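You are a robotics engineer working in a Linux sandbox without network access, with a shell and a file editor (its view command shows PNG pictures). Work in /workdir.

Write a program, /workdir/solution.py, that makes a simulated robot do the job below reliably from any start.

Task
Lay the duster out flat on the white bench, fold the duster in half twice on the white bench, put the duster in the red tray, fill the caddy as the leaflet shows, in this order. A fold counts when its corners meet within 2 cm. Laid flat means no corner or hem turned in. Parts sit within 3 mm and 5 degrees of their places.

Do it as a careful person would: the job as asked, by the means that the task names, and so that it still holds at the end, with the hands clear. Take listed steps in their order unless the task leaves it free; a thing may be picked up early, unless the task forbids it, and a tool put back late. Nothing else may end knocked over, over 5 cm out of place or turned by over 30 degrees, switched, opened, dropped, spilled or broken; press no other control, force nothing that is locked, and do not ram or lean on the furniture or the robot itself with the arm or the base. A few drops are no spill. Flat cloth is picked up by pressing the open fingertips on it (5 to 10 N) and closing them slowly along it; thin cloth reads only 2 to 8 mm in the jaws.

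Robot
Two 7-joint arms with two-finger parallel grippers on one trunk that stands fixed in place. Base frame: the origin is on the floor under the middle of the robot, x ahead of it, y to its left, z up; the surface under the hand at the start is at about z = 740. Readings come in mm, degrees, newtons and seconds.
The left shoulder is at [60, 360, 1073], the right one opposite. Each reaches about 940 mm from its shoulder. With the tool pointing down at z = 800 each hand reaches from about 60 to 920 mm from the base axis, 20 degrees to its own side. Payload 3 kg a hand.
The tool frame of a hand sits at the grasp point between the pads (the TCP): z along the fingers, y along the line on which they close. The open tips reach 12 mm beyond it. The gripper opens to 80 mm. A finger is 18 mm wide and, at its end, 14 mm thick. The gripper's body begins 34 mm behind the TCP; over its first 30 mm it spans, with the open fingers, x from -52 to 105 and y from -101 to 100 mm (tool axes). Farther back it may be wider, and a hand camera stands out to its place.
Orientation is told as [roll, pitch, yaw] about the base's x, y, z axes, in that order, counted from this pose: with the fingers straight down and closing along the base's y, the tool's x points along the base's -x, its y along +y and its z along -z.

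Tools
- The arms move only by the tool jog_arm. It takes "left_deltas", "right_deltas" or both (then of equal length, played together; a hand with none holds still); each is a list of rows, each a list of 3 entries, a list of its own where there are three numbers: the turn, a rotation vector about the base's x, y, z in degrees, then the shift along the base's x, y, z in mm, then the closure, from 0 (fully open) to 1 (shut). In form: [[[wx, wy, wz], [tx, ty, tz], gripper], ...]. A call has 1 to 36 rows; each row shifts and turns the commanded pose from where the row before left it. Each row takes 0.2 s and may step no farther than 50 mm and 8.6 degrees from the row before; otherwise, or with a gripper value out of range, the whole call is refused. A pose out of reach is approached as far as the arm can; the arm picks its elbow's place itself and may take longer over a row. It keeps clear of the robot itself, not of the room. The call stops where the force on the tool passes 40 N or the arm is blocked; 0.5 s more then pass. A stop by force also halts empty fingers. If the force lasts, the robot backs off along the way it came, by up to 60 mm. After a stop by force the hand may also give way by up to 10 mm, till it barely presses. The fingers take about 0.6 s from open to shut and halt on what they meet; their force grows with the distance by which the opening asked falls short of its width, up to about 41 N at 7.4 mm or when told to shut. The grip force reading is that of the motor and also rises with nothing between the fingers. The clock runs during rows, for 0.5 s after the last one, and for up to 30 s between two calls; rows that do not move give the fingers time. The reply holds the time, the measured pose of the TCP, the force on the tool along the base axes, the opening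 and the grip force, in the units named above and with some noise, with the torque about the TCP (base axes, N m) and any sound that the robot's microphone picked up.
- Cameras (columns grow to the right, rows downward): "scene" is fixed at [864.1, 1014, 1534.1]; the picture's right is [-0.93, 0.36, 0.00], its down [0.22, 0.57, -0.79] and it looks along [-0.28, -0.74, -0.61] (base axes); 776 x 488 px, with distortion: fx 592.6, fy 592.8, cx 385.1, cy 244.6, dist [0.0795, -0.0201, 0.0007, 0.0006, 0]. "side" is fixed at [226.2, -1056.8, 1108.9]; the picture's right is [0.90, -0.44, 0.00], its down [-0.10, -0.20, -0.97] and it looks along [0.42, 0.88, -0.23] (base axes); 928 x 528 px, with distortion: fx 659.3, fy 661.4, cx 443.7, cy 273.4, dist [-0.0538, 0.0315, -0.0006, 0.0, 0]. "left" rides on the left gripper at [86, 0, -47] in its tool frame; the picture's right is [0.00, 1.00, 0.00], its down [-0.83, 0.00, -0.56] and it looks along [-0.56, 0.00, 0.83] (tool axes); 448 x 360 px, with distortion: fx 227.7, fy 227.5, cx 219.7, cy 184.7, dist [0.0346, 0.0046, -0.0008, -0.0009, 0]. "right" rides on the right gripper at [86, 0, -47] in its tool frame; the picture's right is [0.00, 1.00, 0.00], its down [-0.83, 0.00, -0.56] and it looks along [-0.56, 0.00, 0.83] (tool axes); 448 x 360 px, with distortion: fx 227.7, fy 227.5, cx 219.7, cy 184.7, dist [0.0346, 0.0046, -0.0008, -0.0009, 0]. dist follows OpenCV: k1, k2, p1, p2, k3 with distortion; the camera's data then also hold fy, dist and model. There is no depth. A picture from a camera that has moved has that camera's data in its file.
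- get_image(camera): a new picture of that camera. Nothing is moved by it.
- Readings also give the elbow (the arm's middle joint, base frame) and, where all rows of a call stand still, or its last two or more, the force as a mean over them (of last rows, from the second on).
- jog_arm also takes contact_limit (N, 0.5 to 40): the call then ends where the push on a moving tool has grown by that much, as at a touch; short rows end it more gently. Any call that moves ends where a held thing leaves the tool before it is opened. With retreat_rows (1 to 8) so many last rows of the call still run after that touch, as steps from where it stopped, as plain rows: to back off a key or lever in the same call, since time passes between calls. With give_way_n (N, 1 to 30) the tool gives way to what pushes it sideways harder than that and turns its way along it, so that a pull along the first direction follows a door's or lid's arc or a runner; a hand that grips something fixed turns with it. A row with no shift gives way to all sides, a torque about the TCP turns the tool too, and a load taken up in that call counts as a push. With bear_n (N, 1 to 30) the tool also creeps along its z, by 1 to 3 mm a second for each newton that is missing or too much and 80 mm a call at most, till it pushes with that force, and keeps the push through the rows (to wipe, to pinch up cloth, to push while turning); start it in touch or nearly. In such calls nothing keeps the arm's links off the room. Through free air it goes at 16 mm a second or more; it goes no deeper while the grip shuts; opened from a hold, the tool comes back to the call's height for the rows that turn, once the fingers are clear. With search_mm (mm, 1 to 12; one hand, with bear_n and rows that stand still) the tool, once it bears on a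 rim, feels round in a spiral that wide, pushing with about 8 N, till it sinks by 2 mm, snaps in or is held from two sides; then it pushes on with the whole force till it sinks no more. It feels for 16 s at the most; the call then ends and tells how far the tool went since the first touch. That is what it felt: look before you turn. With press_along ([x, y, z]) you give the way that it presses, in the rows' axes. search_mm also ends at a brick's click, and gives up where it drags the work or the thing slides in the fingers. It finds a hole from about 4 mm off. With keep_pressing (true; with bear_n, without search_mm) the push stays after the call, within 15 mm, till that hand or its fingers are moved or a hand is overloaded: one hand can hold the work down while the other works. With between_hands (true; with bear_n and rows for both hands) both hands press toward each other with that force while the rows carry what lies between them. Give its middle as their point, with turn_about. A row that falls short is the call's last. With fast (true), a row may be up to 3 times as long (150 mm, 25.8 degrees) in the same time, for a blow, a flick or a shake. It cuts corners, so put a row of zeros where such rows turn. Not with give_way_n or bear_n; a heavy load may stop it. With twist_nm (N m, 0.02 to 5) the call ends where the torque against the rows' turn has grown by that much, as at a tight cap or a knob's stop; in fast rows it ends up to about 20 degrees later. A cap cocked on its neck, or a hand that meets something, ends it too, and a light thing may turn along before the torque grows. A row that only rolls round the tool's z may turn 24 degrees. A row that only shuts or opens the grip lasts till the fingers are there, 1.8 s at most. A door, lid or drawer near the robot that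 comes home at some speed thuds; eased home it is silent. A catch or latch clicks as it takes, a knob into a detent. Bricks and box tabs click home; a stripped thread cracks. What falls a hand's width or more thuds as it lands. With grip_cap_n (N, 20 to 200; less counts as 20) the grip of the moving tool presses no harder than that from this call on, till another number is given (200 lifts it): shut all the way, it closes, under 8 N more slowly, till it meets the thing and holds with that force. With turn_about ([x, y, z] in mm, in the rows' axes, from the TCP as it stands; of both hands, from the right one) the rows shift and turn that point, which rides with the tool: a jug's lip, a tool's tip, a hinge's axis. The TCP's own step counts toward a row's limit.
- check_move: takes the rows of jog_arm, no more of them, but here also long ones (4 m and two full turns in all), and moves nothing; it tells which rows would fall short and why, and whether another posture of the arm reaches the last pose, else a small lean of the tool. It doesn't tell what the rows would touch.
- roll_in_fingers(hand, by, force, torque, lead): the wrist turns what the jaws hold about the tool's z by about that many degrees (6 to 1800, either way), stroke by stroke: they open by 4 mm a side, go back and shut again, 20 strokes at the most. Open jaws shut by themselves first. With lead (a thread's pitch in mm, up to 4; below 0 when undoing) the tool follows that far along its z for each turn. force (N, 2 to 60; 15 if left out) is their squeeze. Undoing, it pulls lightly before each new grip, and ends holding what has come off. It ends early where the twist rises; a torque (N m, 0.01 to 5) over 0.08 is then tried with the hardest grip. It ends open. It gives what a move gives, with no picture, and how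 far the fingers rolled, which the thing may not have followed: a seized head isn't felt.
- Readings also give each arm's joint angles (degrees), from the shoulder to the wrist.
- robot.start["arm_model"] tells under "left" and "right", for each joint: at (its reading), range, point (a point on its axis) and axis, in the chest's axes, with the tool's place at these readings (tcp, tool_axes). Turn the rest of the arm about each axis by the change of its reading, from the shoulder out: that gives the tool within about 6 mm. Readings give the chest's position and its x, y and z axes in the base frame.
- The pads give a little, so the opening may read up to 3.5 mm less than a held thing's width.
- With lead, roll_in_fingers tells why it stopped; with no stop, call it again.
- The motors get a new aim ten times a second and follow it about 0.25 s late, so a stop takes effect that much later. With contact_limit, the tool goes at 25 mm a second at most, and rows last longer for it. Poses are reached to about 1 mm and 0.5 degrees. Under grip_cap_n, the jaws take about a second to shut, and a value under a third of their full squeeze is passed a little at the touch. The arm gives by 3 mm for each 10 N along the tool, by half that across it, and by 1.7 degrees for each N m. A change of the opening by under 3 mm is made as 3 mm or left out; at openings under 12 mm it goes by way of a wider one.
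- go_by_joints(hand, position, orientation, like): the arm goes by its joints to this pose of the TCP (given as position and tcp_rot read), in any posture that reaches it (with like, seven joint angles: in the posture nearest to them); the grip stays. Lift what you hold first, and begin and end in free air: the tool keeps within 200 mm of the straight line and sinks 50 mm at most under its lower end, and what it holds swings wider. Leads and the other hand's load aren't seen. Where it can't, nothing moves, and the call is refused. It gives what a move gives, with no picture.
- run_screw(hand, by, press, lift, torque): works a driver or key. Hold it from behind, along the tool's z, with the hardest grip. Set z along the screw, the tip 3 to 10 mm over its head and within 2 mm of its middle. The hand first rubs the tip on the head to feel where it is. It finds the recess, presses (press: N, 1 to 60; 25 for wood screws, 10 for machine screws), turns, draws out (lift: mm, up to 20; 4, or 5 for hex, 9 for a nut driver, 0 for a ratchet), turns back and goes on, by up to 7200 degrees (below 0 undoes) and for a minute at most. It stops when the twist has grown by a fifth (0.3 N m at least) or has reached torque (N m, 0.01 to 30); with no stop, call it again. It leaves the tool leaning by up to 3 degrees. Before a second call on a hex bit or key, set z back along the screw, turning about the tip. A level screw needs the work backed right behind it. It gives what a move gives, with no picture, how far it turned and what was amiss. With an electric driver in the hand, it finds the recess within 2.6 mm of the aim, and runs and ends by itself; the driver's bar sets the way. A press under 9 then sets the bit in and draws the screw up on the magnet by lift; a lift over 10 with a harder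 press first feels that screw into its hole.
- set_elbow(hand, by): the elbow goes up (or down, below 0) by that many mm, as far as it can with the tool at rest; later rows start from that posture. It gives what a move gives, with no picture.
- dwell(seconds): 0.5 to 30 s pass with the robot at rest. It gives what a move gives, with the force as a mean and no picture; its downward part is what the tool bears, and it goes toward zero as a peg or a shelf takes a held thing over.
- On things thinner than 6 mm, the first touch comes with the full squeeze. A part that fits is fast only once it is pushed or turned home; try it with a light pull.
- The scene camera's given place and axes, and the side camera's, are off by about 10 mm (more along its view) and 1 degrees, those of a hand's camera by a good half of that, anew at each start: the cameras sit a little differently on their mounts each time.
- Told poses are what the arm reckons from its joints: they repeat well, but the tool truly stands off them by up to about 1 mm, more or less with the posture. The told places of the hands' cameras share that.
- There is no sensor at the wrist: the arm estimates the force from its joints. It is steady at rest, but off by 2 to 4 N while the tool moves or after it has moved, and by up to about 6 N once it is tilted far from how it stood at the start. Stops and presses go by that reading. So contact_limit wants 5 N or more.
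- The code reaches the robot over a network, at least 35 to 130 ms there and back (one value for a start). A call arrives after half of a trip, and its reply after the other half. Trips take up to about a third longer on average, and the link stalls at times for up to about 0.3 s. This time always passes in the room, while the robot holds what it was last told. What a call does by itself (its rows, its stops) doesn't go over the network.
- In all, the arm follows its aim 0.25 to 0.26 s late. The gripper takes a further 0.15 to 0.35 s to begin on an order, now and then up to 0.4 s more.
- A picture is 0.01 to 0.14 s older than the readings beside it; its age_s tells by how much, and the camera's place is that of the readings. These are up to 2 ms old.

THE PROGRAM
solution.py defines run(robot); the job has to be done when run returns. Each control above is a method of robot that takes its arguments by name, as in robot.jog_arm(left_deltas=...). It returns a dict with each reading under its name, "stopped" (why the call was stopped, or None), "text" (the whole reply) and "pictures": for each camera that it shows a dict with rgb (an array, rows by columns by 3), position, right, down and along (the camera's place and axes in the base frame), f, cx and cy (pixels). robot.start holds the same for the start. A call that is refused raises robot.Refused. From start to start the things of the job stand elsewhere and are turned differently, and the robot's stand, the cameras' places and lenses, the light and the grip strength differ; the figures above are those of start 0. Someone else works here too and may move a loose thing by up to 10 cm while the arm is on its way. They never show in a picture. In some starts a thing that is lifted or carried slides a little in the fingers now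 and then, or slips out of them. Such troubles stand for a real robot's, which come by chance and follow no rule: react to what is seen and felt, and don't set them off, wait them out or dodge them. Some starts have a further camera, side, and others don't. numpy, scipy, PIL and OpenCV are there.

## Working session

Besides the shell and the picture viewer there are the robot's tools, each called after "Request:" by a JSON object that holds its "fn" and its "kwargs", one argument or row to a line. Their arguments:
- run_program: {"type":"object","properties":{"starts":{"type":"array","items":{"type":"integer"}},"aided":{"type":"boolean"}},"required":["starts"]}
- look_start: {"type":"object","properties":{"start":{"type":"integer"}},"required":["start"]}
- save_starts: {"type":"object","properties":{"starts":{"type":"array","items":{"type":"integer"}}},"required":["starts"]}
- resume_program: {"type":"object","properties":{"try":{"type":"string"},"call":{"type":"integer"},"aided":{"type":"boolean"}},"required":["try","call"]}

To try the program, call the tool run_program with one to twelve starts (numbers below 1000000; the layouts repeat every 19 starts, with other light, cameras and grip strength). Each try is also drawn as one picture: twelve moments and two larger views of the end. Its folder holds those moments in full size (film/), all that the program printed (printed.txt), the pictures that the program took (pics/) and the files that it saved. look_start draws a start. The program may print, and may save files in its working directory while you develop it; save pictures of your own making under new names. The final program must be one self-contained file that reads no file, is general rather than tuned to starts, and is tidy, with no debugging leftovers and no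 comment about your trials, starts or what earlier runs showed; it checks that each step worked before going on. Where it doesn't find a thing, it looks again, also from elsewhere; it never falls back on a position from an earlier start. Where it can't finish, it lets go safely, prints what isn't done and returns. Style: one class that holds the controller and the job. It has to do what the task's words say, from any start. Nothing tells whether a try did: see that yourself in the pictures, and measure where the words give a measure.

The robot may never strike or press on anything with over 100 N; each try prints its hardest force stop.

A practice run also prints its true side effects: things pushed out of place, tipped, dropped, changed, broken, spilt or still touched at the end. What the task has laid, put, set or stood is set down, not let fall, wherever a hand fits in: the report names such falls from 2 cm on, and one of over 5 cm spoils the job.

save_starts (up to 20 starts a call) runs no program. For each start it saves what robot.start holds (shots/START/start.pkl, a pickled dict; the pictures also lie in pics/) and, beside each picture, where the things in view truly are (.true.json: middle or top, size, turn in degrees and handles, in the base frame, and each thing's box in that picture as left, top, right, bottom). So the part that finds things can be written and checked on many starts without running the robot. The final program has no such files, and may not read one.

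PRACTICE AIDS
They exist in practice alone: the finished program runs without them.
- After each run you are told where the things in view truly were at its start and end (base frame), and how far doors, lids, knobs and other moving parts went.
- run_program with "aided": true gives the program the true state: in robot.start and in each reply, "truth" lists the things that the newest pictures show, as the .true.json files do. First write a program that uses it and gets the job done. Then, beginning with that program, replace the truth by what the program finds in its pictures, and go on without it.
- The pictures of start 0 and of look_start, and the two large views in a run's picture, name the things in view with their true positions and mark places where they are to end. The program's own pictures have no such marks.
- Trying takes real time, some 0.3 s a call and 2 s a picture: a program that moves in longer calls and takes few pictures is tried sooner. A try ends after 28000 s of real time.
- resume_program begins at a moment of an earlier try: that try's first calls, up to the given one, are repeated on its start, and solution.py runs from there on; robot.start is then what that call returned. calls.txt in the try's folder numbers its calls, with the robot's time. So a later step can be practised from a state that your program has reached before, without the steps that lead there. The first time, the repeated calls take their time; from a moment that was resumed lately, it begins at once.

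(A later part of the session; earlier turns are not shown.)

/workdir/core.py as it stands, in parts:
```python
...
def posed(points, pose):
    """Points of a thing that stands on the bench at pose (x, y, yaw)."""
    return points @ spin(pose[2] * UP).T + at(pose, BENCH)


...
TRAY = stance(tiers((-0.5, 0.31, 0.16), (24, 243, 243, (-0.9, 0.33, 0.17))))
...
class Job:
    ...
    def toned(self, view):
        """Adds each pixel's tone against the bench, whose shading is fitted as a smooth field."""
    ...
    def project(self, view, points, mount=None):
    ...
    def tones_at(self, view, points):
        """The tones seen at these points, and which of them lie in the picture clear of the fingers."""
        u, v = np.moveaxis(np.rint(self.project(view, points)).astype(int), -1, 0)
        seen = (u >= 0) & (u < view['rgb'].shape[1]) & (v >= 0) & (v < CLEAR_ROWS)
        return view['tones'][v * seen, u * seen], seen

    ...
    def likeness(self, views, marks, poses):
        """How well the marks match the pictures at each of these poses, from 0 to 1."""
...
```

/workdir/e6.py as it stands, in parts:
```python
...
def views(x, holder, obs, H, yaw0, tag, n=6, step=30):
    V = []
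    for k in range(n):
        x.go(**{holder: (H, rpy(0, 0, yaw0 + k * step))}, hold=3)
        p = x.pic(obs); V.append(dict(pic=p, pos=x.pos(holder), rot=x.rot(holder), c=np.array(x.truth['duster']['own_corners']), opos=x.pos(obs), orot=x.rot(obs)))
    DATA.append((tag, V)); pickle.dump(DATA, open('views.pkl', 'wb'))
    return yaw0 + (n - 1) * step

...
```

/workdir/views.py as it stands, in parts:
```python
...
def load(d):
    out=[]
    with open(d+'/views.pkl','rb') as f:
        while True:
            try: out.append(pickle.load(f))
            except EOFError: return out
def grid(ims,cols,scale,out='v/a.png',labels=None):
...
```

```bash
cd /workdir && cat src/g_caddy.py src/h_main.py dev.py e13.py mk.sh ed.py
```

```text
    # ---------------------------------------------------------------- filling the caddy

    def pocket(self, name):
        caddy = self.things['caddy'][1]
        return np.r_[posed(at(POCKETS[name], 0), caddy)[:2], caddy[2]]

    def see_parts(self, names):
        """Looks over the caddy and the loose parts afresh."""
        views = [self.look(left=station)[0] for station in self.part_stations()]
        caddy = self.hunt('left', CADDY, views)
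        views += [self.look(left=station)[0] for station in self.caddy_stations(caddy)]
        self.fit_caddy(views, caddy)
        for name in set(PARTS) - set(names):
            self.things[name] = SEATED[name], self.pocket(name)
        self.find_parts(views, names)

    def room(self, place, turn, opening, points):
        """The worth of a pose of the left hand: its clearance, less a little for a wound wrist."""
        if not self.in_range('left', place, turn):
            return -10.0
        return min(self.clearance(place, turn, opening, points, 3), 14) - max(0, self.wound('left', place, turn) - 80) / 12

    def grips(self, name):
        """Ways to take a part and set it in its pocket, the roomiest first: the hand's side at each, and its lean."""
        part, pose = self.things[name]
        points, height, pocket = self.skins(name), BENCH + part['height'] - 11, self.pocket(name)
        takes = range(0, 360, 15) if part['round'] else pose[2] + np.array([90, 270])
        puts = range(0, 360, 15) if part['round'] else pocket[2] + np.array([90, 270])
        found = []
        for lean in (0, 10, -10, 20, -20, 28, -28):
            taking = {a: self.room(at(pose, height), facing(ray(a), lean), part['neck'] + 22, points) for a in takes}
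            putting = {a: self.room(at(pocket, height + FLOOR), facing(ray(a), lean), part['neck'] + 9, points) for a in puts}
            found += [(min(taking[a], putting[b]) + (taking[a] + putting[b]) / 8 - abs(lean) / 10 - abs(wrap(a - b)) / 120, a, b, lean)
                      for a in takes for b in puts if min(taking[a], putting[b]) > 1]
        return sorted(found, reverse=True)

    def headroom(self, name, start, end):
        """How high a part's foot has to be to pass over what stands between two places."""
        points = self.skins(name, 'leaflet')
        path = np.linspace(start[:2], end[:2], 40)
        near = cKDTree(path).query(points[:, :2])[0] < PARTS[name]['girth'] / 2 + 22
        return points[near, 2].max(initial=BENCH) + 18

    def take(self, name, side, lean):
        """Looks at a part from just over it and grips it; returns the hand's place, or None."""
        part, pose = self.things[name]
        height, opening = BENCH + part['height'] - 11, part['neck'] + 22
        self.move({'left': [self.risen('left', 900), (at(pose, 910), facing(ray(side), lean), 0.0)]})
        self.move({'left': (at(pose, max(height + 62, 885)),)}, rest=1)
        views = [self.picture('left')]
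        rough, score = self.search(views, part, pose - 12, pose + 12, 3)
        fine, agreement = self.settle(views, part, pose if gap(rough, pose) < 5 else rough, (8, 5, 3))
        self.note('take', name, side, lean, round(score, 2), (fine - pose).round(1), agreement.round(2), self.probe(name, fine))
        if score < 0.12:
            return None
        side += 0 if part['round'] else wrap(fine[2] - pose[2], 180)
        self.things[name] = part, fine
        if not (self.move({'left': (at(fine, height + 30), facing(ray(side), lean), 1 - opening / 80)}, 20) and
                self.move({'left': (at(fine, height),)}, 6, contact_limit=8)):
            return None
        self.jaws({'left': 0})
        self.note('gripped', self.width('left'), self.now['left_wrist_force'])
        return self.place('left') if -6 < self.width('left') - part['neck'] < 6 else None

    def seat(self, name, side, lean):
        """Lowers the held part into its pocket, feeling for the opening if it meets the rim; tells whether it went in."""
        floor = BENCH + PARTS[name]['height'] - 11 + FLOOR
        depth = RIM - FLOOR
        if not self.move({'left': (at(self.pocket(name), floor + depth + 6), facing(ray(side), lean))}, 12, contact_limit=8, rest=2) and not self.holds('left'):
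            return False
        bias = float(np.clip(self.now['left_wrist_force'][2], -5, 5))
        if not self.move({'left': (at(self.pocket(name), floor + depth - 10),)}, 2.5, contact_limit=5) and self.holds('left'):
            self.jog({'left': [[[0, 0, 0], [0, 0, 0], 1.0]] * 3}, bear_n=9 + bias, search_mm=5, press_along=[0, 0, -1])
            self.note('searched', (self.place('left') - at(self.pocket(name), floor)).round(1), self.now['text'][:200])
        if self.holds('left') and self.place('left')[2] < floor + depth - 6:
            self.move({'left': (at(self.place('left'), floor - 4),)}, 3, contact_limit=6)
        self.note('seat', name, (self.place('left') - at(self.pocket(name), floor)).round(1), self.now['left_wrist_force'], self.width('left'))
        return self.holds('left') and self.place('left')[2] < floor + 13

    def release(self, name):
        self.jaws({'left': PARTS[name]['neck'] + 9})
        self.move({'left': [(self.place('left') + 25 * UP,), self.risen('left', 900)]}, 20)

    def next_part(self, loose):
        """The part to take next, with its grips: the first of the leaflet's present row that leaves the hand room."""
        choices = []
        for name in loose:
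            grips = self.grips(name) if name in self.things else []
            if grips:
                choices.append((min(grips[0][0], 9) - 20 * (POCKETS[name][1] < 0) - 3 * self.misses[name], name, grips))
                if choices[-1][0] in (9, -11):
                    break
        return max(choices, key=lambda choice: choice[0], default=(0, None, []))[1:]

    def put_in(self, name, grips):
        """Moves one part from the bench into its pocket; tells whether that worked."""
        pose, hold = self.things[name][1], PARTS[name]['height'] - 11
        for _, take, put, lean in grips[:60:5]:
            pocket = self.pocket(name)
            level = max(self.headroom(name, pose, pocket) + hold, BENCH + hold + RIM + 30)
            taking, putting = facing(ray(take), lean), facing(ray(put), lean)
            if self.reachable({'left': [(at(pose, 910), taking), (at(pose, BENCH + hold),), (at(pose, level),),
                                        (at(pocket, level), putting), (at(pocket, BENCH + hold),)]}):
                break
        else:
            return False
        origin = self.take(name, take, lean)
        if origin is None:
            self.jaws({'left': min(80, max(self.width('left'), PARTS[name]['neck'] + 22))})
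            self.move({'left': self.risen('left', 900)}, 20)
            return False
        taking, level = self.turn('left'), max(level, 885)
        if self.move({'left': [(at(origin, level),), (at(pocket, level), putting)]}, 30, rest=1):
            caddy = self.things['caddy'][1]
            fine, agreement = self.settle([self.picture('left')], CADDY, caddy, (6, 3, 2))
            self.note('caddy', put, (fine - caddy).round(1), agreement.round(2), self.probe('caddy', fine), self.probe('pocket', name, fine))
            if agreement[0] > 0.4:
                self.things['caddy'] = CADDY, fine
                if self.seat(name, put + fine[2] - caddy[2], lean):
                    self.release(name)
                    self.things[name] = SEATED[name], self.pocket(name)
                    return True
        if self.holds('left'):
            self.move({'left': [self.risen('left', level), (at(origin, level), taking), (origin + 16 * UP,)]}, 30)
            self.move({'left': (origin - 3 * UP,)}, 3, contact_limit=6)
        self.release(name)
        return False

    def fill_caddy(self):
        """Sets the parts in their pockets in the leaflet's order, looking everything over again after a mishap."""
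        self.move({'right': [self.risen('right', 950), REST['right']]})
        loose, fresh = list(PARTS), False
        for _ in range(20):
            if not loose:
                return
            self.unwind('left')
            if not fresh:
                self.see_parts(loose)
            name, grips = self.next_part(loose)
            fresh = name is not None and self.put_in(name, grips)
            self.note('PUT', name, fresh, grips[:1])
            if fresh:
                loose.remove(name)
            elif name:
                self.misses[name] += 1
        raise GiveUp('not in the caddy: ' + ', '.join(loose))

    # ---------------------------------------------------------------- the job

    def put_duster_away(self, heap):
        lane = self.right_edge + 147
        parking = np.array([min(self.near_edge + BENCH_DEPTH - 120, 955), lane, 0])
        standing = self.skins('tray', 'leaflet')
        self.zone = np.array([min(max(self.near_edge + 185, 520), parking[0] - 318),
                              np.clip(standing[:, 1].min() - 285, self.right_edge + 330, -220), 0])
        self.note('zone', self.zone.round(), 'parking', parking.round())
        self.move({'left': REST['left']})
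        self.slide_tray(parking)
        for _ in range(5):
            packet = self.fold_twice(self.flatten(self.see_duster(heap.mean(0))), lane)
            heap = self.zone[None]
            if packet is None:
                continue
            self.slide_tray(np.array([max(self.tray_home[0], 500), lane, 0]))
            if self.stow(packet):
                self.slide_tray(self.tray_home)
                return
            raise GiveUp('stow')
        raise GiveUp('the duster could not be folded')


import time, pickle, json, traceback
class TimeUp(Exception): pass
class Spy:
    def __init__(s, robot): s.r = robot; s.start = robot.start; s.Refused = robot.Refused; s.truth = {}; s.n = 0; s.take(robot.start); s.t0 = time.time(); s.limit = 1e9
    def take(s, rep):
        for t in rep.get('truth', []) or []: s.truth[t['name'] + ('_top' if 'top' in t else '')] = t
        return rep
    def __getattr__(s, k):
        def f(**kw):
            if time.time() - s.t0 > s.limit: raise TimeUp()
            s.n += 1
            return s.take(getattr(s.r, k)(**kw))
        return f
class Dev(Job):
    lead, push, deep, hem_holds = 4.5, 8.0, (50, 58), ((13, 8), (13, 8))
    styles = {h: (44, 7, AHEAD * 10) for h in HANDS}
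    last = None
    def laid(self, kind, ends): pass
    def __init__(self, robot):
        self.t0 = time.time(); self.shots = []
        super().__init__(Spy(robot)); self.T = self.robot.truth
        self.rng = np.random.default_rng(int(self.place('left').sum() * 10 + self.place('right').sum() * 7))
    def note(self, *a):
        if a:
            with open('log.txt', 'a') as f: print('[%3d %5.1f|%4.0f]' % (self.robot.n, self.now['time'], time.time() - self.t0), *a, file=f)
    def picture(self, cam):
        w = super().picture(cam); v = {k: x for k, x in w.items() if k not in ('soft', 'tones')}
        v['truth'] = json.loads(json.dumps(self.T)); v['n'] = self.robot.n; v['mount'] = self.mount[cam].copy()
        v['last'] = self.last; v['tcp'] = self.place(cam); v['turn'] = self.turn(cam); v['width'] = self.width(cam)
        with open('views.pkl', 'ab') as f: pickle.dump(v, f)
        return w
    def true(self, name):
        for k, t in self.T.items():
            if k.split()[-1] == name: return np.r_[t['centre'][:2], t.get('yaw', 0)]
    def probe(self, a=None, b=None, c=None):
        if not self.T: return ''
        if isinstance(a, str) and a == 'pocket': return 'pocket err %s' % (posed(at(POCKETS[b], 0), c) - posed(at(POCKETS[b], 0), self.true('caddy')))[:2].round(1)
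        if isinstance(a, str):
            e = b - self.true(a); e[2] = wrap(e[2], 180); return 'err %s' % e.round(1)
        c = np.array(self.T['duster']['own_corners'], float)
        if a is None: return 'spread %.0f %s' % (max(np.linalg.norm(p - q) for p in c for q in c), (c - c.mean(0)).round().astype(int).tolist())
        k = np.argsort(c @ a); c = c[k]
        return [((p - q if p[2] > q[2] else q - p) @ np.column_stack([np.cross(a, UP), a, UP])).round().tolist() for p, q in (c[:2], c[2:])]
    def see_duster(self, *a, **k):
        o = super().see_duster(*a, **k); d = self.T.get('duster')
        if d: self.note('TRUE', np.array(d['own_corners'], int).tolist(), 'top', d['top_z'], 'open', d['lies_open'])
        self.vary()
        return o
    def vary(self): pass
    def survey(self):
        heap = super().survey()
        if self.T:
            B = self.T['white bench_top']['top']
            self.note('SURVEY edges', round(self.near_edge - B[0] + 340), round(self.right_edge - B[1] + 590), {k: (p - self.true(k))[:2].round(1).tolist() for k, (_, p) in self.things.items() if k != 'leaflet' and self.true(k) is not None})
        return heap
def guarded(j, limit, f):
    j.robot.limit = limit
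    try: f()
    except (GiveUp, TimeUp) as e: j.note('END', repr(e))
    except Exception: j.note('CRASH', traceback.format_exc())
    else: j.note('END ok')

class Exp(Dev):
    def vary(j):
        r = j.rng
        j.push = float(r.choice([6, 9]))
        j.deep = [(50, 58), (50, 58), (60, 72), (16, 8)][r.integers(4)]
        j.hem_holds = tuple((float(r.choice([11, 18, 28])), float(r.choice([-6, 2, 10]))) for _ in range(2))
        j.styles = {h: (float(r.choice([14, 44])), float(r.choice([3, 8])), ray(s * r.choice([0, 30])) * float(r.choice([4, 30]))) for h, s in zip(HANDS, (1, -1))}
    def laid(j, kind, ends):
        ends = ends if 25 < heading(ends[0][0] - ends[1][0]) % 360 < 205 else ends[::-1]
        j.last = dict(kind=kind, push=j.push, holds={h: e[1:] for h, e in zip(HANDS, ends)}, styles=j.styles, width={h: j.width(h) for h in HANDS}, at={h: j.place(h) for h in HANDS})
    def sheet(j, outline, length, *a):
        box = super().sheet(outline, length, *a)
        if a[0] != SIDE: return box
        C = np.array(j.T['duster']['own_corners'], float); O = np.array(j.T['duster']['corners'], float); m = C.mean(0)
        bad = [(p, q) for p in C for q in [O[np.argmin(np.linalg.norm(O - p, axis=1))]] if p[0] > m[0] and p[2] > 747 and gap(p, q) < 45]
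        if bad and not j.wiped and j.spread(outline) > 0.93:
            j.wiped = True
            p = bad[0][0]; hover = float(j.rng.choice([2, 4]))
            far = C[np.argmax(np.linalg.norm(C - p, axis=1))]; out = unit(at(p - far, 0)); tip = at(far, 0) + out * 470
            if j.wipe(tip, out, hover):
                j.last = dict(kind='wipe', hover=hover, p=p)
                raise Again()
        j.wiped = False
        return box if time.time() - j.t0 > 1750 else None
    def see_duster(j, *a, **k):
        o = super().see_duster(*a, **k); j.last = None
        return o
    def flatten(j, outline):
        while True:
            try: return super().flatten(outline)
            except Again: outline = j.see_duster(j.zone)
class Again(Exception): pass
def run(robot):
    j = Exp(robot); j.wiped = False
    guarded(j, 2700, lambda: j.put_duster_away(j.survey()))
#!/bin/sh
cat src/[a-h]_*.py > core.py; cat core.py dev.py "$1" > solution.py; python3 -m py_compile solution.py
def ed(f,*pairs):
    f='/workdir/src/'+f if not f.startswith('/') else f
    s=open(f).read()
    for a,b in zip(pairs[::2],pairs[1::2]):
        assert s.count(a)==1,(s.count(a),a)
        s=s.replace(a,b)
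    open(f,'w').write(s)
```

```bash
cd /workdir && ls runs | tail -14; grep -h "see_tray" runs/016_start2/log.txt runs/016_start9/log.txt; cat views.py | head -40; cat t9.py | head -30; python3 - <<'E'
import pickle
f=open('runs/016_start0/views.pkl','rb')
V=[]
while True:
    try: V.append(pickle.load(f))
    except EOFError: break
print(V[-1]['truth']['duster'])
print(V[-1]['truth'].keys())
E
```

```text
015_start8
015_start9
016_start0
016_start1
016_start10
016_start12
016_start13
016_start17
016_start2
016_start4
016_start5
016_start7
016_start8
016_start9
[ 22  31.6|  84] see_tray [ 501.3 -375.7   -0. ] 0.72
[ 31  47.9| 115] see_tray [ 9.609e+02 -4.960e+02  3.000e-01] 0.52
[ 33  49.2| 119] see_tray [ 9.650e+02 -4.958e+02  3.000e-01] 0.56
[ 35  50.6| 124] see_tray [1051.9 -490.     3.3] 0.59
[ 37  51.9| 128] see_tray [ 956.2 -495.8    0. ] 0.59
[ 39  53.2| 134] see_tray [ 9.455e+02 -4.961e+02  1.000e-01] 0.56
[ 22  31.2|  84] see_tray [ 4.468e+02 -3.745e+02 -2.000e-01] 0.74
[ 31  44.5| 118] see_tray [ 9.028e+02 -4.934e+02 -6.000e-01] 0.62
[ 39  57.8| 141] see_tray [ 8.981e+02 -4.936e+02 -4.000e-01] 0.64
[ 47  70.7| 162] see_tray [1052.8 -463.2    3.3] 0.56
[ 49  72.2| 167] see_tray [ 996.3 -499.1   -3.3] 0.59
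[ 51  73.8| 171] see_tray [ 8.990e+02 -4.934e+02 -5.000e-01] 0.62
import pickle,glob,sys,numpy as np,cv2
def load(d):
    out=[]
    with open(d+'/views.pkl','rb') as f:
        while True:
            try: out.append(pickle.load(f))
            except EOFError: return out
def grid(ims,cols,scale,out='v/a.png',labels=None):
    T=[]
    for i,im in enumerate(ims):
        im=cv2.resize(np.ascontiguousarray(im),None,fx=scale,fy=scale,interpolation=cv2.INTER_AREA if scale<1 else cv2.INTER_CUBIC)
        if T: im=cv2.resize(im,T[0].shape[1::-1])
        if labels: cv2.putText(im,str(labels[i]),(2,12),0,0.42,(255,0,0),1)
        T.append(im)
    while len(T)%cols: T.append(T[0]*0)
    cv2.imwrite(out,np.vstack([np.hstack(T[i:i+cols]) for i in range(0,len(T),cols)])[:,:,::-1])
if __name__=='__main__':
    ims=[];L=[]
    for d in sys.argv[3:]:
        d,_,sel=d.partition(':'); V=load('runs/'+d)
        if sel and sel[0].isalpha(): V=[v for v in V if v['camera']==sel]
        elif sel:
            a,b=map(int,sel.split('-')); V=[v for v in V if a<=v['n']<=b]
        ims+=[v['rgb'] for v in V]; L+=['%s %d'%(d[9:],v['n']) for v in V]
    grid(ims,int(sys.argv[1]),float(sys.argv[2]),labels=L)
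import glob,time,numpy as np
from views import load
exec(open('core.py').read())
for d in sorted(glob.glob('runs/015_*')):
    V=[v for v in load(d) if v['camera']=='left'][:6]
    J=Job.__new__(Job); J.mount={'left':np.zeros(6)}
    T=V[-1]['truth']; B=T['white bench_top']['top']; J.near_edge=B[0]-340; J.right_edge=B[1]-590
    V=[J.toned(v) for v in V]; t=time.time()
    c=T['cleaning caddy']
    out=[]
    for vs in (V[:1],V[:3],V):
        p,s=J.search(vs,CADDY,*J.bench_area(60),16); out.append('%s %.2f'%((p-np.r_[c['centre'][:2],c['yaw']]).round(),s))
    print(d,out,round(time.time()-t,1))
{'name': 'duster', 'centre': [545.0, -199.0, 744.0], 'corners': [[360.0, -342.0, 741.0], [677.0, -377.0, 742.0], [716.0, -47.0, 753.0], [460.0, -45.0, 741.0]], 'top_z': 767.0, 'own_corners': [[716.0, -47.0, 753.0], [472.0, -87.0, 741.0], [360.0, -342.0, 741.0], [676.0, -376.0, 758.0]], 'lies_open': 0.9}
dict_keys(['duster', 'white bench_top', 'red tray_top', 'cleaning caddy', 'alcohol bottle', 'swab tube', 'contact cleaner can', 'inspection loupe', 'abrasive block', 'grease pot', 'terminal brush', 'red tray', 'leaflet'])
```

```bash
cd /workdir && cat > t11.py <<'E'
import glob,numpy as np,cv2
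from views import load,grid
exec(open('core.py').read())
ims=[]
for d in ('016_start2','016_start9'):
    for v in [v for v in load('runs/'+d) if v['n']>25][:3]:
        J=Job.__new__(Job); J.mount={'right':v['mount']}
        w=J.toned(v); T=v['truth']['red tray']; p=np.r_[T['centre'][:2],T.get('yaw',0)]
        im=v['rgb'].copy()
        for q in J.project(w,posed(TRAY['hull'],p)): cv2.circle(im,tuple(int(x) for x in q),2,(0,255,0),-1)
        poses=np.array([p+[dx,0,0] for dx in (-20,0,20,60,100,160)])
        print(d,v['n'],p,J.likeness([w],TRAY['marks'],poses).round(2), J.tones_at(w,posed(TRAY['marks'][:3,:3],p))[0].round(2).tolist())
        ims.append(im)
grid(ims,3,1.0)
E
python3 t11.py
```

```text
016_start2 31 [ 870. -494.  -90.] [0.25 0.35 0.25 0.38 0.49 0.34] [[-0.5099999904632568, 0.38999998569488525, 0.20999999344348907], [-1.0700000524520874, 0.5, 0.27000001072883606], [-0.9599999785423279, 0.5, 0.27000001072883606]]
016_start2 33 [ 870. -494.  -90.] [0.25 0.34 0.24 0.38 0.48 0.33] [[-0.5299999713897705, 0.4000000059604645, 0.20999999344348907], [-1.059999942779541, 0.5, 0.27000001072883606], [-0.9700000286102295, 0.49000000953674316, 0.27000001072883606]]
016_start2 35 [ 870. -494.  -90.] [0.25 0.35 0.24 0.37 0.47 0.33] [[-0.5299999713897705, 0.4000000059604645, 0.20999999344348907], [-1.0700000524520874, 0.49000000953674316, 0.25999999046325684], [-0.9900000095367432, 0.5, 0.27000001072883606]]
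016_start9 31 [ 818. -493.  -90.] [0.26 0.33 0.17 0.24 0.48 0.21] [[-0.5, 0.3799999952316284, 0.20000000298023224], [-1.0199999809265137, 0.4300000071525574, 0.23000000417232513], [-0.8700000047683716, 0.46000000834465027, 0.25]]
016_start9 39 [ 818. -493.  -90.] [0.26 0.35 0.16 0.24 0.46 0.22] [[-0.5, 0.3700000047683716, 0.20000000298023224], [-0.949999988079071, 0.4099999964237213, 0.2199999988079071], [-0.8799999952316284, 0.46000000834465027, 0.25]]
016_start9 47 [ 818. -493.  -90.] [0.26 0.33 0.16 0.24 0.5  0.21] [[-0.49000000953674316, 0.3799999952316284, 0.20000000298023224], [-0.949999988079071, 0.4099999964237213, 0.2199999988079071], [-0.8600000143051147, 0.46000000834465027, 0.25]]
```

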